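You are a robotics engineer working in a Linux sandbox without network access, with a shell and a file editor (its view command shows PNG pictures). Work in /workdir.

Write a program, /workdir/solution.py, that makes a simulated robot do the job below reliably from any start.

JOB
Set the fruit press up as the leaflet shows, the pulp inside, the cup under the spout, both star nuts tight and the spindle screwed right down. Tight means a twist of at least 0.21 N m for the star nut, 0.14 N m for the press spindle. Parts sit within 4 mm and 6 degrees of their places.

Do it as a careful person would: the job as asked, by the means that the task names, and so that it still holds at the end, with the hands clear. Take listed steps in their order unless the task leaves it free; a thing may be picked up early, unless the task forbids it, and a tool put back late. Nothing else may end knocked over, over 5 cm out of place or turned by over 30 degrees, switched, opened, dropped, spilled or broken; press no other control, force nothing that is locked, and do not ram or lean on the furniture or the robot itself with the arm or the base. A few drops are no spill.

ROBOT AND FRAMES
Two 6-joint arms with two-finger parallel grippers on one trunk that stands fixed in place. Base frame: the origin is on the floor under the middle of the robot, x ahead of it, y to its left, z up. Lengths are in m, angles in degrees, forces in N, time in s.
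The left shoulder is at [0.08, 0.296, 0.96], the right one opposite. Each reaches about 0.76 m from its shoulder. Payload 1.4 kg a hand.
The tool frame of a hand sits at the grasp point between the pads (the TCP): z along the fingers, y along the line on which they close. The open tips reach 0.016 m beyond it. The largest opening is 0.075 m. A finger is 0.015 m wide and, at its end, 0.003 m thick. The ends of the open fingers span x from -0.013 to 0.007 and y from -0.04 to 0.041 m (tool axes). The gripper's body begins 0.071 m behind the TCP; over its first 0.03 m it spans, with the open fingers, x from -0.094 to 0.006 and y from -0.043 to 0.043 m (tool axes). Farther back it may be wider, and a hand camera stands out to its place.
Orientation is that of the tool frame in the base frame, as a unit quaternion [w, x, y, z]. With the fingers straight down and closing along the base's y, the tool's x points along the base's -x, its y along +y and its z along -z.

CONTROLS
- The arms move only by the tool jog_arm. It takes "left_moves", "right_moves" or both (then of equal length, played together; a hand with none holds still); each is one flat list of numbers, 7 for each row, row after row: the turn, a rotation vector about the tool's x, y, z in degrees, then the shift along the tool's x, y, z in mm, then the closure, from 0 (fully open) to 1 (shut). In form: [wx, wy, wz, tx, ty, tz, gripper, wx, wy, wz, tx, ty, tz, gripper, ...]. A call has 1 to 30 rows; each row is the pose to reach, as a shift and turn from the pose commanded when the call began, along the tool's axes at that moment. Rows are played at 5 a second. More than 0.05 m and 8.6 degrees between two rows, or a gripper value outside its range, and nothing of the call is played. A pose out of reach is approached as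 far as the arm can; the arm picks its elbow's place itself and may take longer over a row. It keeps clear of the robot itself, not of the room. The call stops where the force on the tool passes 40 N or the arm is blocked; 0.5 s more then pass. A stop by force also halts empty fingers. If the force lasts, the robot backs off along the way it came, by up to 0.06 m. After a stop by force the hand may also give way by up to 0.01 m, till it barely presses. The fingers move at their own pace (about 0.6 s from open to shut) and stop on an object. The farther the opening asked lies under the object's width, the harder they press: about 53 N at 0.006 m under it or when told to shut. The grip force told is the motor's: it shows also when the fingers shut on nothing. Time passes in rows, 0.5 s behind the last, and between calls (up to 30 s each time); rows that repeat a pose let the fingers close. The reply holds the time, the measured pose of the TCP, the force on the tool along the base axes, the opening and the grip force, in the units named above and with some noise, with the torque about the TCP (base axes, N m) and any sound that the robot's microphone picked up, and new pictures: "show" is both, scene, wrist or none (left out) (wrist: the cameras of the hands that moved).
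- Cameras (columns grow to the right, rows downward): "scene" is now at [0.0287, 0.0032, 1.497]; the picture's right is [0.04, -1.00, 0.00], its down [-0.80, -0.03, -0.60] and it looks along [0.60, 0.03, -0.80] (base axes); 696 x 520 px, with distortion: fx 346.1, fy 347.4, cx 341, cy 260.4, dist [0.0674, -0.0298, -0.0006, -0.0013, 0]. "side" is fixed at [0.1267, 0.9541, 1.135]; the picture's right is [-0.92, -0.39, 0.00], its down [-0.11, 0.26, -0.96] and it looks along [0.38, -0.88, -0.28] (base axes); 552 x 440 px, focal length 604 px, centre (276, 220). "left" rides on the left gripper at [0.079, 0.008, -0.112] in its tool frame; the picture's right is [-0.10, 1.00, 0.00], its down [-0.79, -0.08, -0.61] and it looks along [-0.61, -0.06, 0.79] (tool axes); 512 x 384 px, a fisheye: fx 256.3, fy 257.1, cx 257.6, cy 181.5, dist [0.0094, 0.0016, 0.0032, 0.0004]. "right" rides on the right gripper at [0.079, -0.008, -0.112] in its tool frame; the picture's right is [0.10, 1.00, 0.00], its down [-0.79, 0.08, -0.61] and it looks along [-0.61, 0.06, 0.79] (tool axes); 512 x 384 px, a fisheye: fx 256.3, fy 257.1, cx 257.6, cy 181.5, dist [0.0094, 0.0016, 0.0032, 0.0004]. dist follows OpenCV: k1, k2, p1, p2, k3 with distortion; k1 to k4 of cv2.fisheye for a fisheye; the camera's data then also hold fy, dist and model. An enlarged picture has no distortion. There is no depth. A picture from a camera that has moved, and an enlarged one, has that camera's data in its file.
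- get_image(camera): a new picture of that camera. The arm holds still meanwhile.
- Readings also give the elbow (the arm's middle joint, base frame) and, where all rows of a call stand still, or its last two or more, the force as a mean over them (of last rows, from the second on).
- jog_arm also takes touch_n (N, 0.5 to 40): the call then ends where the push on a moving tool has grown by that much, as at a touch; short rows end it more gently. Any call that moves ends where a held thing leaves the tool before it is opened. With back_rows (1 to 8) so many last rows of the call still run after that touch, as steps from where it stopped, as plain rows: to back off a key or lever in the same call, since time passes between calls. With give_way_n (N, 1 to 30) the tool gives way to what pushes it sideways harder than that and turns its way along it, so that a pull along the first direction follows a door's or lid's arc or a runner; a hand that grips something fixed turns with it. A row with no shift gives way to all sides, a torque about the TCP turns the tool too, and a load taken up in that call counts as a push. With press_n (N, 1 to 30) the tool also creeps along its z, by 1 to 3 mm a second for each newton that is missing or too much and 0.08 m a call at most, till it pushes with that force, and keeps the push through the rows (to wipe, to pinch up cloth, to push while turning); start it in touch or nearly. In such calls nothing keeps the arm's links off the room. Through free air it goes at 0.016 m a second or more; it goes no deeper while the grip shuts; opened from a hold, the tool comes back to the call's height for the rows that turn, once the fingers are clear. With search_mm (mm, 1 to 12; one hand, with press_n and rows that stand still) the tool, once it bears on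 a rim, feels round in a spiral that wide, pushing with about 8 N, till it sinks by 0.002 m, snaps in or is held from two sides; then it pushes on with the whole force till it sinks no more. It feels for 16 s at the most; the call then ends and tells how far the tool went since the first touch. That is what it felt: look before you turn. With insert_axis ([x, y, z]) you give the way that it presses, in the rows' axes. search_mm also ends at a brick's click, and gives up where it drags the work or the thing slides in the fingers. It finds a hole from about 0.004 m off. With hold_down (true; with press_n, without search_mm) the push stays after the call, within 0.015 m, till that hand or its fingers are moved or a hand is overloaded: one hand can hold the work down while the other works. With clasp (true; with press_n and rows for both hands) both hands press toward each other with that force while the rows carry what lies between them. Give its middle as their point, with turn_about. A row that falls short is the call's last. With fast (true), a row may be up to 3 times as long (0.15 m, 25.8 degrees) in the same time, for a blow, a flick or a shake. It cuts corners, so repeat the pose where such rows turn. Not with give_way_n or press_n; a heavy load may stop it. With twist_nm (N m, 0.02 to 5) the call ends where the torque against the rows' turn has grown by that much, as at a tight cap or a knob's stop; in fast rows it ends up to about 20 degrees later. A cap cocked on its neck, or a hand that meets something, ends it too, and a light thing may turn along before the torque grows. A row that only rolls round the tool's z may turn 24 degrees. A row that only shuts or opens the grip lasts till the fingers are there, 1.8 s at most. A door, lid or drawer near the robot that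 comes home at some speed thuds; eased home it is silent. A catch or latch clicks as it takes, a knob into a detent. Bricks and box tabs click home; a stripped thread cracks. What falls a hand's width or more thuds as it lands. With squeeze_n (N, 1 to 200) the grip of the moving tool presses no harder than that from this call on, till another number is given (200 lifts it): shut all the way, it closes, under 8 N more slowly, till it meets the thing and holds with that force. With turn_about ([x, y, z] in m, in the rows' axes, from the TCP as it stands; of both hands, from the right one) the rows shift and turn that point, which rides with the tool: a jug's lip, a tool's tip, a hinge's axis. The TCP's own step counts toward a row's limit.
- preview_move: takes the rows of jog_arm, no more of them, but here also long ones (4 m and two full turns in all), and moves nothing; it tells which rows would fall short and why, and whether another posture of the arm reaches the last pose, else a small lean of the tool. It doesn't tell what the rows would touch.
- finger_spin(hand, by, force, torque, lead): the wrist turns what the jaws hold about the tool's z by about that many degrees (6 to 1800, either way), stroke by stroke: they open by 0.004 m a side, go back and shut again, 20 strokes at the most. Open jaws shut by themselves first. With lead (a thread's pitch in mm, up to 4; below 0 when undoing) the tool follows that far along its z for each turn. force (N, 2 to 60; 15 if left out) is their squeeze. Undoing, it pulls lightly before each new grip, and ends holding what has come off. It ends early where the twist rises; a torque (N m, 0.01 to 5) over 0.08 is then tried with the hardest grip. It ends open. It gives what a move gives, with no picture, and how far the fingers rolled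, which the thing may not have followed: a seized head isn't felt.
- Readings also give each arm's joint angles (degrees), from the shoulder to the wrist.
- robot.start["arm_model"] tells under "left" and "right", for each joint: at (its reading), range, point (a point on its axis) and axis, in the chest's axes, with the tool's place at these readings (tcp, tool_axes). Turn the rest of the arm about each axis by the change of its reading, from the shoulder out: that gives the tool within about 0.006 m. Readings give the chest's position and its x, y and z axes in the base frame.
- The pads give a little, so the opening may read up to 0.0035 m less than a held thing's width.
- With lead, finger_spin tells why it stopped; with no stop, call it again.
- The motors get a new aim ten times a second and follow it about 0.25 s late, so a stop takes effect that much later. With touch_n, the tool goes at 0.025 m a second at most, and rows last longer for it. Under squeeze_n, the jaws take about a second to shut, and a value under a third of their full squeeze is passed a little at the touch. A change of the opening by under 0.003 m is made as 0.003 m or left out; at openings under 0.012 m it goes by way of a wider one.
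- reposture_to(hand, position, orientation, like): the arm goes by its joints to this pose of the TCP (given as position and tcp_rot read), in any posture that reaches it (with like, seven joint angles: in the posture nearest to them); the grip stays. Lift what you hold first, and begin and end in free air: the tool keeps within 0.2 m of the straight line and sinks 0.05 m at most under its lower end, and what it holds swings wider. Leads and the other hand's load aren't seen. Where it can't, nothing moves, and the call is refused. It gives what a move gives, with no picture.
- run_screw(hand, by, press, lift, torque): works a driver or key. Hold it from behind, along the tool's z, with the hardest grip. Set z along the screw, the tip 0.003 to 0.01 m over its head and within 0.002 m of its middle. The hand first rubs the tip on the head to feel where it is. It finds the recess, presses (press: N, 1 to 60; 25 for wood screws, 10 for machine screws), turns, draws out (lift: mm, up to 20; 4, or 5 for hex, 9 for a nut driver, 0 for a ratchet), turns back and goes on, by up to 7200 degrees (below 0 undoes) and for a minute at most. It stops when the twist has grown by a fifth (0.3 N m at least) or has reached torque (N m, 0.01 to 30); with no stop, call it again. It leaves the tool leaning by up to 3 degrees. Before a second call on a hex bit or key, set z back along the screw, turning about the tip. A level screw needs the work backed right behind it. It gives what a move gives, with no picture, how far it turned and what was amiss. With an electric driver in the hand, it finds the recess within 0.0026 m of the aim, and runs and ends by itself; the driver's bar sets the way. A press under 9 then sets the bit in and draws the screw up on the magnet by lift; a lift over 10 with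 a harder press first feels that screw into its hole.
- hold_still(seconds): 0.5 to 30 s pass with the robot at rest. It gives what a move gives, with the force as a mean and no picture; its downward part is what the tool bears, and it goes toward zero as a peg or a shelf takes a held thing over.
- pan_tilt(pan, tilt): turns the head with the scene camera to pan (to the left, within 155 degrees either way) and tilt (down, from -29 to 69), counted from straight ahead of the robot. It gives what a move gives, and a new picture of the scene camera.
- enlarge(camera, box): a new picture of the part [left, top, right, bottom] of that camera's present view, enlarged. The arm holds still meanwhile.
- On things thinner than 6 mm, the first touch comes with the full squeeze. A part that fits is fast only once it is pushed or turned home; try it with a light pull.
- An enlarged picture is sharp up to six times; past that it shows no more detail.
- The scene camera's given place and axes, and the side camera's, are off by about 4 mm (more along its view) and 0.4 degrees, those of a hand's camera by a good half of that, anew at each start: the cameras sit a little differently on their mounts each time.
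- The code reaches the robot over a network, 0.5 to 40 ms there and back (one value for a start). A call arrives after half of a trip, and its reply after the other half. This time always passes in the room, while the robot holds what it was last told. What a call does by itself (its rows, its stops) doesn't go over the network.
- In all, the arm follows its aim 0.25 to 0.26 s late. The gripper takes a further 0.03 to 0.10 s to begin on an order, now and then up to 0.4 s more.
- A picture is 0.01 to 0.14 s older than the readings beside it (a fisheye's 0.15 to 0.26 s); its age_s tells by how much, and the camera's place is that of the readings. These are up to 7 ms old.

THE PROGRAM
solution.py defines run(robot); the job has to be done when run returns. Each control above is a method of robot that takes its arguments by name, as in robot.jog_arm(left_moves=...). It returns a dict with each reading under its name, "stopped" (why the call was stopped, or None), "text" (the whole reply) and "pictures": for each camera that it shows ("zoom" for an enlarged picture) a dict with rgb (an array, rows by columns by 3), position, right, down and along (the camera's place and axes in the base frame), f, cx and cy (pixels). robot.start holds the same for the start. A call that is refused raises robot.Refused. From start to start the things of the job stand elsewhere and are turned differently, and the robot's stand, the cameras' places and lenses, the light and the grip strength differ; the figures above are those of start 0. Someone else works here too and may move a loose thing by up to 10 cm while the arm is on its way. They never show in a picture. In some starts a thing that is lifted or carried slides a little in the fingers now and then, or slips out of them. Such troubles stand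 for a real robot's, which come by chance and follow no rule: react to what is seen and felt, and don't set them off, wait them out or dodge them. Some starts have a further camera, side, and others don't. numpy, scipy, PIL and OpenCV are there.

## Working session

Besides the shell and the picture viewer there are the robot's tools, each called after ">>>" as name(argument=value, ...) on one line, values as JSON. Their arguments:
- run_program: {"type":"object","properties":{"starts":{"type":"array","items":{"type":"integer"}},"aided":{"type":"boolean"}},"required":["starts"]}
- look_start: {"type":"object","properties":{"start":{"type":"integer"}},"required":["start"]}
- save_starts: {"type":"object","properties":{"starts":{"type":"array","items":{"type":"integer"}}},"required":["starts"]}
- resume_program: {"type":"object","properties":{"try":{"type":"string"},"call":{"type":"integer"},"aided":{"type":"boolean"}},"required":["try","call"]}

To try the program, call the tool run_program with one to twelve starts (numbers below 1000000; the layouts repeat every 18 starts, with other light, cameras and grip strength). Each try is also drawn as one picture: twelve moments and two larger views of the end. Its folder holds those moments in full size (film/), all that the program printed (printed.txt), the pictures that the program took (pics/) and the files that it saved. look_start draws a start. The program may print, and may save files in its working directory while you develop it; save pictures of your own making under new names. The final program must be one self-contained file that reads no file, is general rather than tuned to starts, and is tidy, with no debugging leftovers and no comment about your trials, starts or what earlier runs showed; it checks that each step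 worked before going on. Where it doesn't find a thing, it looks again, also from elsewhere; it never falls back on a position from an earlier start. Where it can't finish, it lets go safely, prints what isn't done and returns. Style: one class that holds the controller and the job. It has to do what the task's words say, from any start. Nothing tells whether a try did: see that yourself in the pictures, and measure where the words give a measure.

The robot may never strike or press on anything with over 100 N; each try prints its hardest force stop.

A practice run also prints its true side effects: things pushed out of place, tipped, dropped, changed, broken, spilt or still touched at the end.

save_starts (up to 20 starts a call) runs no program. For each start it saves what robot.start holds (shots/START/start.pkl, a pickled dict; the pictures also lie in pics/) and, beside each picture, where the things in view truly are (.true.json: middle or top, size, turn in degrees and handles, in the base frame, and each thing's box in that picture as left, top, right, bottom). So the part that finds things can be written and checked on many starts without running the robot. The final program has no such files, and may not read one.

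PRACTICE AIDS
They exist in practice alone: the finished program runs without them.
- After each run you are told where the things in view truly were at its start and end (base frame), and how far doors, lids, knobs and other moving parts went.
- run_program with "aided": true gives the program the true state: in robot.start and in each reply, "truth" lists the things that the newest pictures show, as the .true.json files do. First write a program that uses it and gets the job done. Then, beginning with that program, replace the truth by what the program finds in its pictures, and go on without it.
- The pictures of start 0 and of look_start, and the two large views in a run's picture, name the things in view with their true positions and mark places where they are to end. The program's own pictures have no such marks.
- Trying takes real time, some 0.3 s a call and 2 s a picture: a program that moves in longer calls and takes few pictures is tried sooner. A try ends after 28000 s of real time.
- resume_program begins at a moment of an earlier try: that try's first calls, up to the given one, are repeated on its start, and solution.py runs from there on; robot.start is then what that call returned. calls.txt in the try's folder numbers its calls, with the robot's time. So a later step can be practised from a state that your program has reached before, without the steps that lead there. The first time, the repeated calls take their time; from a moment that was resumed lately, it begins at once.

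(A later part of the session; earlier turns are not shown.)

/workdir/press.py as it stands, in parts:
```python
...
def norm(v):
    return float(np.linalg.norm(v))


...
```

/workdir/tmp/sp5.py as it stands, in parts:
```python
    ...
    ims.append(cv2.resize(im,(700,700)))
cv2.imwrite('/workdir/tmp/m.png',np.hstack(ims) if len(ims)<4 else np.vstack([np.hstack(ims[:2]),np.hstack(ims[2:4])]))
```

>>> run_program(starts=[72,74,75,77,79,80,81,83,84,85,87,89])

```text
start 72: the program ran to its end; ended at 3226 s after 1636 calls; force stops 0; side effects: none; picture: runs/048_start72/film.png
truly, at the start (base frame, m): press base middle [0.566, 0.052, 0.838], turned 90.0 degrees; oak stave middle [0.458, 0.413, 0.791], turned -107.0 degrees; oak stave middle [0.447, 0.379, 0.791], turned -107.0 degrees; oak stave middle [0.436, 0.344, 0.791], turned -107.0 degrees; oak stave middle [0.425, 0.31, 0.791], turned -107.0 degrees; oak stave middle [0.415, 0.276, 0.791], turned -107.0 degrees; oak stave middle [0.507, 0.398, 0.791], turned -107.0 degrees; oak stave middle [0.496, 0.363, 0.791], turned -107.0 degrees; oak stave middle [0.486, 0.329, 0.791], turned -107.0 degrees; oak stave middle [0.475, 0.294, 0.791], turned -107.0 degrees; oak stave middle [0.464, 0.26, 0.791], turned -107.0 degrees; strainer dish middle [0.505, -0.325, 0.749], turned 101.0 degrees; apple pulp parcel middle [0.682, 0.289, 0.767], turned -139.0 degrees; top hoop middle [0.636, -0.14, 0.748], turned -93.0 degrees; pressing plate middle [0.498, -0.188, 0.757], turned 93.0 degrees; cross beam middle [0.406, -0.149, 0.752], turned -92.0 degrees
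truly, at the end (base frame, m): press base middle [0.53, 0.039, 0.838], turned 73.0 degrees; oak stave middle [0.542, 0.018, 0.837], turned -125.0 degrees; oak stave middle [0.518, 0.0, 0.837], turned -161.0 degrees; oak stave middle [0.486, -0.001, 0.837], turned 163.0 degrees; oak stave middle [0.516, 0.096, 0.837], turned 163.0 degrees; oak stave middle [0.542, 0.078, 0.837], turned 127.0 degrees; oak stave middle [0.45, 0.047, 0.837], turned 91.0 degrees; oak stave middle [0.461, 0.017, 0.837], turned 127.0 degrees; oak stave middle [0.552, 0.049, 0.837], turned -89.0 degrees; oak stave middle [0.485, 0.095, 0.837], turned -162.0 degrees; oak stave middle [0.46, 0.076, 0.837], turned 55.0 degrees; strainer dish middle [0.5, 0.047, 0.801], turned 142.0 degrees; apple pulp parcel middle [0.504, 0.047, 0.823], turned -157.0 degrees; top hoop middle [0.501, 0.048, 0.878], turned -92.0 degrees; pressing plate middle [0.499, 0.046, 0.867], turned 91.0 degrees; cross beam middle [0.501, 0.047, 0.92], turned -107.0 degrees
Trying again: the press is not where it was.
Trying again: the press is not where it was.
The press is set up.

start 74: the program ran to its end; ended at 2763 s after 1314 calls; force stops 0; side effects: none; picture: runs/048_start74/film.png
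truly, at the start (base frame, m): press base middle [0.475, -0.05, 0.838], turned -90.0 degrees; oak stave middle [0.335, 0.259, 0.791], turned -91.0 degrees; oak stave middle [0.334, 0.223, 0.791], turned -91.0 degrees; oak stave middle [0.334, 0.187, 0.791], turned -91.0 degrees; oak stave middle [0.333, 0.151, 0.791], turned -91.0 degrees; oak stave middle [0.333, 0.115, 0.791], turned -91.0 degrees; oak stave middle [0.387, 0.258, 0.791], turned -91.0 degrees; oak stave middle [0.386, 0.222, 0.791], turned -91.0 degrees; oak stave middle [0.386, 0.186, 0.791], turned -91.0 degrees; oak stave middle [0.385, 0.15, 0.791], turned -91.0 degrees; oak stave middle [0.385, 0.114, 0.791], turned -91.0 degrees; strainer dish middle [0.738, -0.411, 0.749], turned 106.0 degrees; apple pulp parcel middle [0.473, 0.36, 0.767], turned 60.0 degrees; top hoop middle [0.606, -0.261, 0.748], turned -89.0 degrees; pressing plate middle [0.456, -0.251, 0.757], turned -69.0 degrees; cross beam middle [0.354, -0.285, 0.752], turned -89.0 degrees
truly, at the end (base frame, m): press base middle [0.475, -0.05, 0.838], turned -90.0 degrees; oak stave middle [0.475, -0.009, 0.837], turned -144.0 degrees; oak stave middle [0.475, -0.091, 0.837], turned -35.0 degrees; oak stave middle [0.535, -0.009, 0.837], turned -36.0 degrees; oak stave middle [0.505, -0.1, 0.837], turned -180.0 degrees; oak stave middle [0.505, 0.001, 0.837], turned 180.0 degrees; oak stave middle [0.457, -0.034, 0.837], turned -108.0 degrees; oak stave middle [0.457, -0.066, 0.837], turned -72.0 degrees; oak stave middle [0.553, -0.035, 0.837], turned -72.0 degrees; oak stave middle [0.553, -0.066, 0.837], turned -108.0 degrees; oak stave middle [0.535, -0.091, 0.837], turned -144.0 degrees; strainer dish middle [0.505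, -0.05, 0.801], turned 152.0 degrees; apple pulp parcel middle [0.507, -0.05, 0.823], turned 76.0 degrees; top hoop middle [0.505, -0.05, 0.878], turned -60.0 degrees; pressing plate middle [0.503, -0.05, 0.867], turned -40.0 degrees; cross beam middle [0.505, -0.05, 0.92], turned -91.0 degrees
Trying again: the press is not where it was.
Trying again: the press is not where it was.
The press is set up.

start 75: the program ran to its end; ended at 2510 s after 1274 calls; force stops 0; side effects: none; picture: runs/048_start75/film.png
truly, at the start (base frame, m): press base middle [0.434, -0.06, 0.838], turned -89.0 degrees; oak stave middle [0.378, 0.284, 0.791], turned -94.0 degrees; oak stave middle [0.376, 0.248, 0.791], turned -94.0 degrees; oak stave middle [0.374, 0.213, 0.791], turned -94.0 degrees; oak stave middle [0.371, 0.177, 0.791], turned -94.0 degrees; oak stave middle [0.369, 0.141, 0.791], turned -94.0 degrees; oak stave middle [0.43, 0.281, 0.791], turned -94.0 degrees; oak stave middle [0.428, 0.245, 0.791], turned -94.0 degrees; oak stave middle [0.425, 0.209, 0.791], turned -94.0 degrees; oak stave middle [0.423, 0.173, 0.791], turned -94.0 degrees; oak stave middle [0.421, 0.138, 0.791], turned -94.0 degrees; strainer dish middle [0.388, -0.375, 0.749], turned -80.0 degrees; apple pulp parcel middle [0.509, 0.153, 0.767], turned -86.0 degrees; top hoop middle [0.557, -0.263, 0.748], turned -93.0 degrees; pressing plate middle [0.389, -0.265, 0.757], turned -91.0 degrees; cross beam middle [0.287, -0.329, 0.752], turned -80.0 degrees
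truly, at the end (base frame, m): press base middle [0.434, -0.06, 0.838], turned -89.0 degrees; oak stave middle [0.464, -0.11, 0.837], turned -179.0 degrees; oak stave middle [0.463, -0.009, 0.837], turned -179.0 degrees; oak stave middle [0.493, -0.017, 0.837], turned -35.0 degrees; oak stave middle [0.494, -0.099, 0.837], turned -143.0 degrees; oak stave middle [0.511, -0.043, 0.837], turned -71.0 degrees; oak stave middle [0.433, -0.019, 0.837], turned 37.0 degrees; oak stave middle [0.415, -0.044, 0.837], turned -107.0 degrees; oak stave middle [0.416, -0.075, 0.837], turned -71.0 degrees; oak stave middle [0.435, -0.101, 0.837], turned -35.0 degrees; oak stave middle [0.512, -0.074, 0.837], turned -107.0 degrees; strainer dish middle [0.464, -0.06, 0.801], turned -39.0 degrees; apple pulp parcel middle [0.466, -0.059, 0.823], turned -177.0 degrees; top hoop middle [0.464, -0.059, 0.878], turned -55.0 degrees; pressing plate middle [0.462, -0.059, 0.867], turned -61.0 degrees; cross beam middle [0.463, -0.059, 0.92], turned 91.0 degrees
The press is set up.

start 77: the program ran to its end; ended at 2232 s after 1075 calls; force stops 0; side effects: none; picture: runs/048_start77/film.png
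truly, at the start (base frame, m): press base middle [0.419, -0.101, 0.838], turned -90.0 degrees; oak stave middle [0.331, 0.21, 0.791], turned -89.0 degrees; oak stave middle [0.332, 0.174, 0.791], turned -89.0 degrees; oak stave middle [0.333, 0.138, 0.791], turned -89.0 degrees; oak stave middle [0.333, 0.102, 0.791], turned -89.0 degrees; oak stave middle [0.334, 0.066, 0.791], turned -89.0 degrees; oak stave middle [0.383, 0.211, 0.791], turned -89.0 degrees; oak stave middle [0.384, 0.175, 0.791], turned -89.0 degrees; oak stave middle [0.385, 0.139, 0.791], turned -89.0 degrees; oak stave middle [0.385, 0.103, 0.791], turned -89.0 degrees; oak stave middle [0.386, 0.067, 0.791], turned -89.0 degrees; strainer dish middle [0.416, -0.397, 0.749], turned 171.0 degrees; apple pulp parcel middle [0.536, 0.064, 0.767], turned 50.0 degrees; top hoop middle [0.554, -0.293, 0.748], turned -93.0 degrees; pressing plate middle [0.415, -0.277, 0.757], turned -100.0 degrees; cross beam middle [0.273, -0.313, 0.752], turned -88.0 degrees
truly, at the end (base frame, m): press base middle [0.42, -0.099, 0.838], turned -89.0 degrees; oak stave middle [0.498, -0.083, 0.837], turned -72.0 degrees; oak stave middle [0.479, -0.058, 0.837], turned -35.0 degrees; oak stave middle [0.45, -0.149, 0.837], turned 0.0 degrees; oak stave middle [0.449, -0.049, 0.837], turned 0.0 degrees; oak stave middle [0.498, -0.114, 0.837], turned -107.0 degrees; oak stave middle [0.402, -0.115, 0.837], turned -72.0 degrees; oak stave middle [0.402, -0.084, 0.837], turned -107.0 degrees; oak stave middle [0.42, -0.059, 0.837], turned -143.0 degrees; oak stave middle [0.421, -0.14, 0.837], turned 145.0 degrees; oak stave middle [0.48, -0.139, 0.837], turned -143.0 degrees; strainer dish middle [0.451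, -0.1, 0.801], turned -163.0 degrees; apple pulp parcel middle [0.452, -0.101, 0.823], turned 34.0 degrees; top hoop middle [0.45, -0.099, 0.878], turned -77.0 degrees; pressing plate middle [0.45, -0.101, 0.867], turned -83.0 degrees; cross beam middle [0.449, -0.099, 0.92], turned 90.0 degrees
The press is set up.

start 79: the program ran to its end; ended at 3186 s after 1694 calls; force stops 0; side effects: none; picture: runs/048_start79/film.png
truly, at the start (base frame, m): press base middle [0.48, -0.101, 0.838], turned -89.0 degrees; oak stave middle [0.361, 0.206, 0.791], turned -77.0 degrees; oak stave middle [0.369, 0.171, 0.791], turned -77.0 degrees; oak stave middle [0.377, 0.136, 0.791], turned -77.0 degrees; oak stave middle [0.386, 0.101, 0.791], turned -77.0 degrees; oak stave middle [0.394, 0.066, 0.791], turned -77.0 degrees; oak stave middle [0.412, 0.218, 0.791], turned -77.0 degrees; oak stave middle [0.42, 0.183, 0.791], turned -77.0 degrees; oak stave middle [0.428, 0.148, 0.791], turned -77.0 degrees; oak stave middle [0.436, 0.113, 0.791], turned -77.0 degrees; oak stave middle [0.444, 0.078, 0.791], turned -77.0 degrees; strainer dish middle [0.509, -0.432, 0.749], turned -82.0 degrees; apple pulp parcel middle [0.565, 0.283, 0.767], turned 102.0 degrees; top hoop middle [0.593, -0.3, 0.748], turned -84.0 degrees; pressing plate middle [0.441, -0.283, 0.757], turned 84.0 degrees; cross beam middle [0.35, -0.34, 0.752], turned -91.0 degrees
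truly, at the end (base frame, m): press base middle [0.48, -0.101, 0.838], turned -90.0 degrees; oak stave middle [0.51, -0.05, 0.837], turned 0.0 degrees; oak stave middle [0.511, -0.151, 0.837], turned -180.0 degrees; oak stave middle [0.54, -0.141, 0.837], turned -143.0 degrees; oak stave middle [0.539, -0.059, 0.837], turned -36.0 degrees; oak stave middle [0.558, -0.115, 0.837], turned -108.0 degrees; oak stave middle [0.481, -0.142, 0.837], turned -35.0 degrees; oak stave middle [0.462, -0.117, 0.837], turned -72.0 degrees; oak stave middle [0.48, -0.06, 0.837], turned -144.0 degrees; oak stave middle [0.461, -0.086, 0.837], turned -107.0 degrees; oak stave middle [0.558, -0.085, 0.837], turned -71.0 degrees; strainer dish middle [0.51, -0.101, 0.801], turned -56.0 degrees; apple pulp parcel middle [0.514, -0.1, 0.823], turned 102.0 degrees; top hoop middle [0.509, -0.1, 0.878], turned -65.0 degrees; pressing plate middle [0.509, -0.101, 0.867], turned 95.0 degrees; cross beam middle [0.51, -0.1, 0.92], turned -90.0 degrees
Trying again: the stave1 has caught on something.
The press is set up.

start 80: the program ran to its end; ended at 3324 s after 1806 calls; force stops 0; side effects: none; picture: runs/048_start80/film.png
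truly, at the start (base frame, m): press base middle [0.437, 0.013, 0.838], turned -89.0 degrees; oak stave middle [0.333, 0.353, 0.791], turned -95.0 degrees; oak stave middle [0.33, 0.317, 0.791], turned -95.0 degrees; oak stave middle [0.327, 0.281, 0.791], turned -95.0 degrees; oak stave middle [0.324, 0.245, 0.791], turned -95.0 degrees; oak stave middle [0.32, 0.209, 0.791], turned -95.0 degrees; oak stave middle [0.384, 0.348, 0.791], turned -95.0 degrees; oak stave middle [0.381, 0.313, 0.791], turned -95.0 degrees; oak stave middle [0.378, 0.277, 0.791], turned -95.0 degrees; oak stave middle [0.375, 0.241, 0.791], turned -95.0 degrees; oak stave middle [0.372, 0.205, 0.791], turned -95.0 degrees; strainer dish middle [0.43, -0.37, 0.749], turned 176.0 degrees; apple pulp parcel middle [0.616, 0.096, 0.767], turned -79.0 degrees; top hoop middle [0.554, -0.206, 0.748], turned -86.0 degrees; pressing plate middle [0.409, -0.186, 0.757], turned -98.0 degrees; cross beam middle [0.314, -0.262, 0.752], turned -87.0 degrees
truly, at the end (base frame, m): press base middle [0.437, 0.013, 0.838], turned -89.0 degrees; oak stave middle [0.514, 0.03, 0.837], turned 109.0 degrees; oak stave middle [0.496, 0.055, 0.837], turned 145.0 degrees; oak stave middle [0.436, 0.054, 0.837], turned -143.0 degrees; oak stave middle [0.468, -0.037, 0.837], turned -179.0 degrees; oak stave middle [0.515, -0.001, 0.837], turned -107.0 degrees; oak stave middle [0.497, -0.026, 0.837], turned -142.0 degrees; oak stave middle [0.438, -0.028, 0.837], turned 145.0 degrees; oak stave middle [0.418, 0.029, 0.837], turned 73.0 degrees; oak stave middle [0.419, -0.003, 0.837], turned -71.0 degrees; oak stave middle [0.466, 0.064, 0.837], turned -179.0 degrees; strainer dish middle [0.466,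 0.013, 0.801], turned -154.0 degrees; apple pulp parcel middle [0.468, 0.014, 0.823], turned -47.0 degrees; top hoop middle [0.467, 0.014, 0.878], turned -50.0 degrees; pressing plate middle [0.464, 0.013, 0.867], turned -79.0 degrees; cross beam middle [0.466, 0.014, 0.92], turned -89.0 degrees
Trying again: the nut1 does not get tight.
The press is set up.

start 81: the program ran to its end; ended at 3040 s after 1636 calls; force stops 0; side effects: none; picture: runs/048_start81/film.png
truly, at the start (base frame, m): press base middle [0.446, 0.067, 0.838], turned -91.0 degrees; oak stave middle [0.345, 0.407, 0.791], turned -83.0 degrees; oak stave middle [0.349, 0.372, 0.791], turned -83.0 degrees; oak stave middle [0.353, 0.336, 0.791], turned -83.0 degrees; oak stave middle [0.357, 0.3, 0.791], turned -83.0 degrees; oak stave middle [0.362, 0.264, 0.791], turned -83.0 degrees; oak stave middle [0.397, 0.413, 0.791], turned -83.0 degrees; oak stave middle [0.401, 0.377, 0.791], turned -83.0 degrees; oak stave middle [0.405, 0.342, 0.791], turned -83.0 degrees; oak stave middle [0.409, 0.306, 0.791], turned -83.0 degrees; oak stave middle [0.413, 0.27, 0.791], turned -83.0 degrees; strainer dish middle [0.428, -0.34, 0.749], turned 43.0 degrees; apple pulp parcel middle [0.272, 0.303, 0.767], turned 5.0 degrees; top hoop middle [0.589, -0.151, 0.748], turned 163.0 degrees; pressing plate middle [0.425, -0.15, 0.757], turned -104.0 degrees; cross beam middle [0.306, -0.233, 0.752], turned -92.0 degrees
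truly, at the end (base frame, m): press base middle [0.446, 0.066, 0.838], turned -92.0 degrees; oak stave middle [0.525, 0.08, 0.837], turned 106.0 degrees; oak stave middle [0.507, 0.105, 0.837], turned 142.0 degrees; oak stave middle [0.429, 0.082, 0.837], turned 70.0 degrees; oak stave middle [0.475, 0.015, 0.837], turned 178.0 degrees; oak stave middle [0.478, 0.116, 0.837], turned 178.0 degrees; oak stave middle [0.505, 0.024, 0.837], turned -145.0 degrees; oak stave middle [0.446, 0.025, 0.837], turned 142.0 degrees; oak stave middle [0.524, 0.049, 0.837], turned -109.0 degrees; oak stave middle [0.428, 0.051, 0.837], turned -74.0 degrees; oak stave middle [0.448, 0.107, 0.837], turned 34.0 degrees; strainer dish middle [0.475, 0.065, 0.801], turned 114.0 degrees; apple pulp parcel middle [0.476, 0.065, 0.823], turned 17.0 degrees; top hoop middle [0.476, 0.065, 0.878], turned -172.0 degrees; pressing plate middle [0.475, 0.064, 0.867], turned -104.0 degrees; cross beam middle [0.476, 0.065, 0.92], turned -91.0 degrees
The press is set up.

start 83: the program ran to its end; ended at 2158 s after 1032 calls; force stops 0; side effects: none; picture: runs/048_start83/film.png
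truly, at the start (base frame, m): press base middle [0.429, -0.152, 0.838], turned -90.0 degrees; oak stave middle [0.322, 0.18, 0.791], turned -90.0 degrees; oak stave middle [0.322, 0.144, 0.791], turned -90.0 degrees; oak stave middle [0.321, 0.108, 0.791], turned -90.0 degrees; oak stave middle [0.321, 0.072, 0.791], turned -90.0 degrees; oak stave middle [0.321, 0.036, 0.791], turned -90.0 degrees; oak stave middle [0.374, 0.18, 0.791], turned -90.0 degrees; oak stave middle [0.374, 0.144, 0.791], turned -90.0 degrees; oak stave middle [0.373, 0.108, 0.791], turned -90.0 degrees; oak stave middle [0.373, 0.072, 0.791], turned -90.0 degrees; oak stave middle [0.373, 0.036, 0.791], turned -90.0 degrees; strainer dish middle [0.45, -0.499, 0.749], turned 37.0 degrees; apple pulp parcel middle [0.5, 0.049, 0.767], turned -10.0 degrees; top hoop middle [0.535, -0.35, 0.748], turned -90.0 degrees; pressing plate middle [0.397, -0.339, 0.757], turned -93.0 degrees; cross beam middle [0.294, -0.431, 0.752], turned 104.0 degrees
truly, at the end (base frame, m): press base middle [0.428, -0.152, 0.838], turned -90.0 degrees; oak stave middle [0.429, -0.112, 0.837], turned -144.0 degrees; oak stave middle [0.458, -0.101, 0.837], turned -179.0 degrees; oak stave middle [0.459, -0.202, 0.837], turned -179.0 degrees; oak stave middle [0.488, -0.111, 0.837], turned 144.0 degrees; oak stave middle [0.507, -0.136, 0.837], turned -72.0 degrees; oak stave middle [0.411, -0.137, 0.837], turned -107.0 degrees; oak stave middle [0.412, -0.168, 0.837], turned 108.0 degrees; oak stave middle [0.43, -0.192, 0.837], turned 144.0 degrees; oak stave middle [0.488, -0.192, 0.837], turned -144.0 degrees; oak stave middle [0.507, -0.168, 0.837], turned -108.0 degrees; strainer dish middle [0.458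, -0.152, 0.801], turned 82.0 degrees; apple pulp parcel middle [0.458, -0.153, 0.823], turned -38.0 degrees; top hoop middle [0.461, -0.151, 0.878], turned -90.0 degrees; pressing plate middle [0.459, -0.151, 0.867], turned -88.0 degrees; cross beam middle [0.458, -0.151, 0.92], turned 90.0 degrees
The press is set up.

start 84: the program ran to its end; ended at 2584 s after 1297 calls; force stops 0; side effects: none; picture: runs/048_start84/film.png
truly, at the start (base frame, m): press base middle [0.428, 0.038, 0.838], turned -89.0 degrees; oak stave middle [0.306, 0.35, 0.791], turned -87.0 degrees; oak stave middle [0.307, 0.314, 0.791], turned -87.0 degrees; oak stave middle [0.309, 0.278, 0.791], turned -87.0 degrees; oak stave middle [0.311, 0.242, 0.791], turned -87.0 degrees; oak stave middle [0.313, 0.206, 0.791], turned -87.0 degrees; oak stave middle [0.358, 0.353, 0.791], turned -87.0 degrees; oak stave middle [0.359, 0.317, 0.791], turned -87.0 degrees; oak stave middle [0.361, 0.281, 0.791], turned -87.0 degrees; oak stave middle [0.363, 0.245, 0.791], turned -87.0 degrees; oak stave middle [0.364, 0.209, 0.791], turned -87.0 degrees; strainer dish middle [0.357, -0.321, 0.749], turned 106.0 degrees; apple pulp parcel middle [0.458, 0.226, 0.767], turned -105.0 degrees; top hoop middle [0.501, -0.152, 0.748], turned -96.0 degrees; pressing plate middle [0.345, -0.155, 0.757], turned -96.0 degrees; cross beam middle [0.23, -0.214, 0.752], turned 87.0 degrees
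truly, at the end (base frame, m): press base middle [0.428, 0.039, 0.838], turned -89.0 degrees; oak stave middle [0.487, 0.081, 0.837], turned 145.0 degrees; oak stave middle [0.427, 0.08, 0.837], turned 37.0 degrees; oak stave middle [0.459, -0.011, 0.837], turned -178.0 degrees; oak stave middle [0.457, 0.09, 0.837], turned -178.0 degrees; oak stave middle [0.507, 0.025, 0.837], turned -107.0 degrees; oak stave middle [0.429, -0.002, 0.837], turned 145.0 degrees; oak stave middle [0.409, 0.054, 0.837], turned 73.0 degrees; oak stave middle [0.41, 0.023, 0.837], turned -71.0 degrees; oak stave middle [0.505, 0.056, 0.837], turned -71.0 degrees; oak stave middle [0.488, -0.001, 0.837], turned -143.0 degrees; strainer dish middle [0.457, 0.039, 0.801], turned 165.0 degrees; apple pulp parcel middle [0.459, 0.039, 0.823], turned 150.0 degrees; top hoop middle [0.457, 0.039, 0.878], turned -80.0 degrees; pressing plate middle [0.456, 0.039, 0.867], turned -138.0 degrees; cross beam middle [0.457, 0.04, 0.92], turned 91.0 degrees
The press is set up.

start 85: the program ran to its end; ended at 2319 s after 1157 calls; force stops 0; side effects: none; picture: runs/048_start85/film.png
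truly, at the start (base frame, m): press base middle [0.379, -0.143, 0.838], turned -94.0 degrees; oak stave middle [0.325, 0.216, 0.791], turned -114.0 degrees; oak stave middle [0.31, 0.183, 0.791], turned -114.0 degrees; oak stave middle [0.296, 0.15, 0.791], turned -114.0 degrees; oak stave middle [0.281, 0.118, 0.791], turned -114.0 degrees; oak stave middle [0.266, 0.085, 0.791], turned -114.0 degrees; oak stave middle [0.373, 0.195, 0.791], turned -114.0 degrees; oak stave middle [0.358, 0.162, 0.791], turned -114.0 degrees; oak stave middle [0.343, 0.129, 0.791], turned -114.0 degrees; oak stave middle [0.328, 0.096, 0.791], turned -114.0 degrees; oak stave middle [0.314, 0.063, 0.791], turned -114.0 degrees; strainer dish middle [0.346, -0.46, 0.749], turned -90.0 degrees; apple pulp parcel middle [0.55, -0.168, 0.767], turned 39.0 degrees; top hoop middle [0.517, -0.385, 0.748], turned -106.0 degrees; pressing plate middle [0.358, -0.328, 0.757], turned -88.0 degrees; cross beam middle [0.244, -0.462, 0.752], turned -101.0 degrees
truly, at the end (base frame, m): press base middle [0.379, -0.143, 0.838], turned -94.0 degrees; oak stave middle [0.362, -0.125, 0.837], turned -112.0 degrees; oak stave middle [0.376, -0.184, 0.837], turned 140.0 degrees; oak stave middle [0.456, -0.164, 0.837], turned -112.0 degrees; oak stave middle [0.458, -0.133, 0.837], turned -76.0 degrees; oak stave middle [0.413, -0.095, 0.837], turned 175.0 degrees; oak stave middle [0.36, -0.157, 0.837], turned 104.0 degrees; oak stave middle [0.382, -0.102, 0.837], turned -149.0 degrees; oak stave middle [0.435, -0.188, 0.837], turned -148.0 degrees; oak stave middle [0.441, -0.106, 0.837], turned 139.0 degrees; oak stave middle [0.405, -0.195, 0.837], turned 176.0 degrees; strainer dish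 middle [0.408, -0.145, 0.801], turned -39.0 degrees; apple pulp parcel middle [0.409, -0.145, 0.823], turned 97.0 degrees; top hoop middle [0.408, -0.145, 0.878], turned -77.0 degrees; pressing plate middle [0.408, -0.146, 0.867], turned -155.0 degrees; cross beam middle [0.408, -0.145, 0.92], turned 86.0 degrees
The press is set up.

start 87: the program ran to its end; ended at 3050 s after 1540 calls; force stops 0; side effects: none; picture: runs/048_start87/film.png
truly, at the start (base frame, m): press base middle [0.604, 0.007, 0.838], turned -96.0 degrees; oak stave middle [0.434, 0.307, 0.791], turned -90.0 degrees; oak stave middle [0.434, 0.271, 0.791], turned -90.0 degrees; oak stave middle [0.434, 0.235, 0.791], turned -90.0 degrees; oak stave middle [0.434, 0.199, 0.791], turned -90.0 degrees; oak stave middle [0.434, 0.163, 0.791], turned -90.0 degrees; oak stave middle [0.486, 0.307, 0.791], turned -90.0 degrees; oak stave middle [0.486, 0.271, 0.791], turned -90.0 degrees; oak stave middle [0.486, 0.235, 0.791], turned -90.0 degrees; oak stave middle [0.486, 0.199, 0.791], turned -90.0 degrees; oak stave middle [0.486, 0.163, 0.791], turned -90.0 degrees; strainer dish middle [0.499, -0.404, 0.749], turned -45.0 degrees; apple pulp parcel middle [0.48, 0.463, 0.767], turned 47.0 degrees; top hoop middle [0.646, -0.191, 0.748], turned -89.0 degrees; pressing plate middle [0.517, -0.249, 0.757], turned -95.0 degrees; cross beam middle [0.386, -0.311, 0.752], turned 79.0 degrees
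truly, at the end (base frame, m): press base middle [0.605, 0.007, 0.838], turned -96.0 degrees; oak stave middle [0.589, 0.024, 0.837], turned -115.0 degrees; oak stave middle [0.61, 0.047, 0.837], turned -150.0 degrees; oak stave middle [0.641, 0.054, 0.837], turned 174.0 degrees; oak stave middle [0.66, -0.04, 0.837], turned -150.0 degrees; oak stave middle [0.669, 0.041, 0.837], turned -42.0 degrees; oak stave middle [0.601, -0.034, 0.837], turned 138.0 degrees; oak stave middle [0.629, -0.047, 0.837], turned 174.0 degrees; oak stave middle [0.585, -0.006, 0.837], turned -78.0 degrees; oak stave middle [0.681, -0.017, 0.837], turned -114.0 degrees; oak stave middle [0.684, 0.014, 0.837], turned -78.0 degrees; strainer dish middle [0.635, 0.004, 0.801], turned -25.0 degrees; apple pulp parcel middle [0.635, 0.004, 0.823], turned 29.0 degrees; top hoop middle [0.634, 0.003, 0.878], turned -109.0 degrees; pressing plate middle [0.633, 0.002, 0.867], turned -52.0 degrees; cross beam middle [0.634, 0.004, 0.92], turned 84.0 degrees
Trying again: the beam does not go in.
Trying again: the beam has caught on something.
The press is set up.

start 89: the program ran to its end; ended at 2536 s after 1242 calls; force stops 0; side effects: none; picture: runs/048_start89/film.png
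truly, at the start (base frame, m): press base middle [0.436, -0.061, 0.838], turned -94.0 degrees; oak stave middle [0.353, 0.257, 0.791], turned -114.0 degrees; oak stave middle [0.338, 0.224, 0.791], turned -114.0 degrees; oak stave middle [0.323, 0.191, 0.791], turned -114.0 degrees; oak stave middle [0.308, 0.158, 0.791], turned -114.0 degrees; oak stave middle [0.293, 0.125, 0.791], turned -114.0 degrees; oak stave middle [0.4, 0.235, 0.791], turned -114.0 degrees; oak stave middle [0.385, 0.202, 0.791], turned -114.0 degrees; oak stave middle [0.37, 0.17, 0.791], turned -114.0 degrees; oak stave middle [0.355, 0.137, 0.791], turned -114.0 degrees; oak stave middle [0.341, 0.104, 0.791], turned -114.0 degrees; strainer dish middle [0.413, -0.423, 0.749], turned 78.0 degrees; apple pulp parcel middle [0.602, 0.292, 0.767], turned -160.0 degrees; top hoop middle [0.538, -0.267, 0.748], turned -93.0 degrees; pressing plate middle [0.393, -0.24, 0.757], turned -84.0 degrees; cross beam middle [0.303, -0.358, 0.752], turned -96.0 degrees
truly, at the end (base frame, m): press base middle [0.436, -0.061, 0.838], turned -94.0 degrees; oak stave middle [0.498, -0.025, 0.837], turned 140.0 degrees; oak stave middle [0.421, -0.045, 0.837], turned 68.0 degrees; oak stave middle [0.435, -0.101, 0.837], turned 140.0 degrees; oak stave middle [0.513, -0.082, 0.837], turned -112.0 degrees; oak stave middle [0.47, -0.013, 0.837], turned 176.0 degrees; oak stave middle [0.419, -0.075, 0.837], turned 104.0 degrees; oak stave middle [0.515, -0.051, 0.837], turned 104.0 degrees; oak stave middle [0.44, -0.021, 0.837], turned -148.0 degrees; oak stave middle [0.493, -0.106, 0.837], turned -148.0 degrees; oak stave middle [0.463, -0.113, 0.837], turned 176.0 degrees; strainer dish middle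 [0.466, -0.064, 0.801], turned 115.0 degrees; apple pulp parcel middle [0.467, -0.064, 0.823], turned -164.0 degrees; top hoop middle [0.47, -0.062, 0.878], turned -49.0 degrees; pressing plate middle [0.467, -0.063, 0.867], turned -165.0 degrees; cross beam middle [0.465, -0.063, 0.92], turned 86.0 degrees
Trying again: the plate has caught on something.
Trying again: the plate has turned in the fingers.
The press is set up.
```

```bash
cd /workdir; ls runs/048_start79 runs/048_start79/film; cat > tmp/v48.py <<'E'
import numpy as np
D={72:((530,39,73),[(542,18),(518,0),(486,-1),(516,96),(542,78),(450,47),(461,17),(552,49),(485,95),(460,76)],(500,47),(504,47),(501,48),(499,46),(501,47)),
74:((475,-50,-90),[(475,-9),(475,-91),(535,-9),(505,-100),(505,1),(457,-34),(457,-66),(553,-35),(553,-66),(535,-91)],(505,-50),(507,-50),(505,-50),(503,-50),(505,-50)),
75:((434,-60,-89),[(464,-110),(463,-9),(493,-17),(494,-99),(511,-43),(433,-19),(415,-44),(416,-75),(435,-101),(512,-74)],(464,-60),(466,-59),(464,-59),(462,-59),(463,-59)),
77:((420,-99,-89),[(498,-83),(479,-58),(450,-149),(449,-49),(498,-114),(402,-115),(402,-84),(420,-59),(421,-140),(480,-139)],(451,-100),(452,-101),(450,-99),(450,-101),(449,-99)),
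79:((480,-101,-90),[(510,-50),(511,-151),(540,-141),(539,-59),(558,-115),(481,-142),(462,-117),(480,-60),(461,-86),(558,-85)],(510,-101),(514,-100),(509,-100),(509,-101),(510,-100)),
80:((437,13,-89),[(514,30),(496,55),(436,54),(468,-37),(515,-1),(497,-26),(438,-28),(418,29),(419,-3),(466,64)],(466,13),(468,14),(467,14),(464,13),(466,14)),
81:((446,66,-92),[(525,80),(507,105),(429,82),(475,15),(478,116),(505,24),(446,25),(524,49),(428,51),(448,107)],(475,65),(476,65),(476,65),(475,64),(476,65)),
83:((428,-152,-90),[(429,-112),(458,-101),(459,-202),(488,-111),(507,-136),(411,-137),(412,-168),(430,-192),(488,-192),(507,-168)],(458,-152),(458,-153),(461,-151),(459,-151),(458,-151)),
84:((428,39,-89),[(487,81),(427,80),(459,-11),(457,90),(507,25),(429,-2),(409,54),(410,23),(505,56),(488,-1)],(457,39),(459,39),(457,39),(456,39),(457,40)),
85:((379,-143,-94),[(362,-125),(376,-184),(456,-164),(458,-133),(413,-95),(360,-157),(382,-102),(435,-188),(441,-106),(405,-195)],(408,-145),(409,-145),(408,-145),(408,-146),(408,-145)),
87:((605,7,-96),[(589,24),(610,47),(641,54),(660,-40),(669,41),(601,-34),(629,-47),(585,-6),(681,-17),(684,14)],(635,4),(635,4),(634,3),(633,2),(634,4)),
89:((436,-61,-94),[(498,-25),(421,-45),(435,-101),(513,-82),(470,-13),(419,-75),(515,-51),(440,-21),(493,-106),(463,-113)],(466,-64),(467,-64),(470,-62),(467,-63),(465,-63))}
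for k,(b,st,*p) in D.items():
    a=np.radians(b[2]+90); ax1=np.array(b[:2])+29.7*np.array([np.cos(a),np.sin(a)]); ax2=np.mean(st,0); ax=(ax1+ax2)/2
    print(k,'axis',ax1.round(1),ax2.round(1),' '.join(f'{n} {np.linalg.norm(np.array(q)-ax):.1f}' for n,q in zip(('strainer','pulp','hoop','plate','beam'),p)),'stave r',np.linalg.norm(st-ax,axis=1).min().round(1),np.linalg.norm(st-ax,axis=1).max().round(1))
E
python tmp/v48.py
python - <<'E'
import cv2,numpy as np,glob
ims=[]
for s in (72,74,75,77,79,80,81,83,84,85,87,89):
    f=sorted(glob.glob(f'/workdir/runs/048_start{s}/film/11_*.png'))[0]; im=cv2.imread(f)
    hsv=im.astype(int); m=((hsv[...,2]>1.9*hsv[...,1])&(hsv[...,2]>90)).astype(np.uint8); m[:170]=0; m[330:]=0; m[:,:200]=0; m[:,500:]=0
    n,l,st,c=cv2.connectedComponentsWithStats(m); i=1+np.argmax(st[1:,4]); x,y=c[i].astype(int)
    cr=cv2.resize(im[y-85:y+45,x-65:x+65],(390,390),interpolation=cv2.INTER_CUBIC); cv2.putText(cr,str(s),(4,18),0,.6,(0,0,255),2); ims.append(cr)
cv2.imwrite('/workdir/tmp/m.png',np.vstack([np.hstack(ims[i:i+4]) for i in (0,4,8)])); print(im.shape)
E
```

```text
runs/048_start79:
calls.txt
film
film.png
pics
printed.txt
solution.py

runs/048_start79/film:
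00_0s.png
01_80s.png
02_190s.png
03_298s.png
04_463s.png
05_713s.png
06_1092s.png
07_1347s.png
08_1663s.png
09_2058s.png
10_2771s.png
11_3186s.png
72 axis [501.6  47.7] [501.2  47.5] strainer 1.5 pulp 2.7 hoop 0.6 plate 2.9 beam 0.7 stave r 50.2 51.4
74 axis [504.7 -50. ] [505. -50.] strainer 0.1 pulp 2.1 hoop 0.1 plate 1.9 beam 0.1 stave r 50.0 51.0
75 axis [463.7 -59.5] [463.6 -59.1] strainer 0.8 pulp 2.4 hoop 0.5 plate 1.7 beam 0.7 stave r 50.0 51.5
77 axis [449.7 -98.5] [449.9 -99. ] strainer 1.7 pulp 3.2 hoop 0.3 plate 2.3 beam 0.8 stave r 49.7 50.7
79 axis [ 509.7 -101. ] [ 510.  -100.6] strainer 0.2 pulp 4.2 hoop 1.2 plate 0.9 beam 0.8 stave r 50.2 51.0
80 axis [466.7  13.5] [466.7  13.7] strainer 0.9 pulp 1.4 hoop 0.5 plate 2.8 beam 0.8 stave r 49.9 51.1
81 axis [475.7  65. ] [476.5  65.4] strainer 1.1 pulp 0.2 hoop 0.2 plate 1.6 beam 0.2 stave r 50.0 51.1
83 axis [ 457.7 -152. ] [ 458.9 -151.9] strainer 0.3 pulp 1.1 hoop 2.9 plate 1.2 beam 1.0 stave r 49.0 51.3
84 axis [457.7  39.5] [457.8  39.5] strainer 0.9 pulp 1.4 hoop 0.9 plate 1.8 beam 0.9 stave r 50.0 51.3
85 axis [ 408.6 -145.1] [ 408.8 -144.9] strainer 0.7 pulp 0.3 hoop 0.7 plate 1.2 beam 0.7 stave r 50.2 51.0
87 axis [634.5   3.9] [634.9   3.6] strainer 0.4 pulp 0.4 hoop 1.0 plate 2.5 beam 0.8 stave r 49.8 51.1
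89 axis [465.6 -63.1] [466.7 -63.2] strainer 0.9 pulp 1.2 hoop 4.0 plate 0.8 beam 1.2 stave r 48.6 50.6
(400, 640, 3)
```

View /workdir/tmp/m.png

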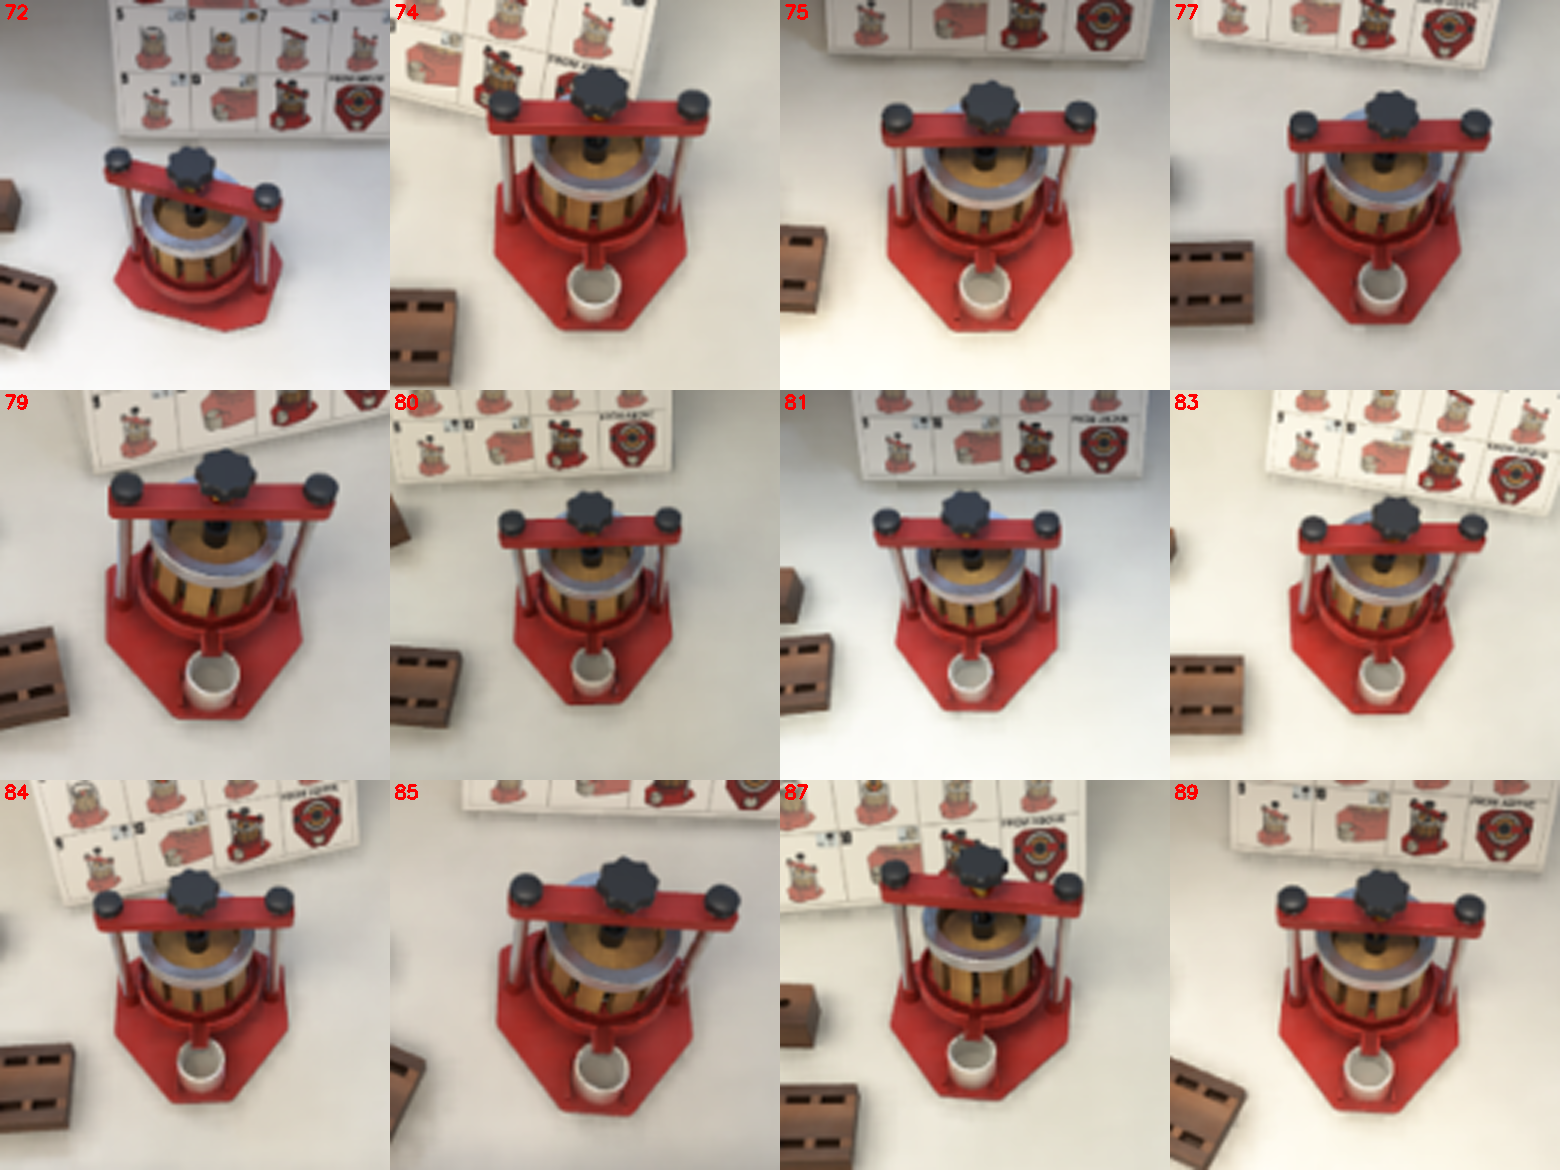

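```bash
cd /workdir; ls; cmp press.py solution.py && echo same; wc -l solution.py; ls runs | tail -15
```

```text
__pycache__
build.sh
dev.py
dev2.py
devlib.py
old
pics
press.py
runs
shots
solution.py
src
start0
tmp
same
2172 solution.py
045_start62
046_start32
047_start50
048_start72
048_start74
048_start75
048_start77
048_start79
048_start80
048_start81
048_start83
048_start84
048_start85
048_start87
048_start89
```

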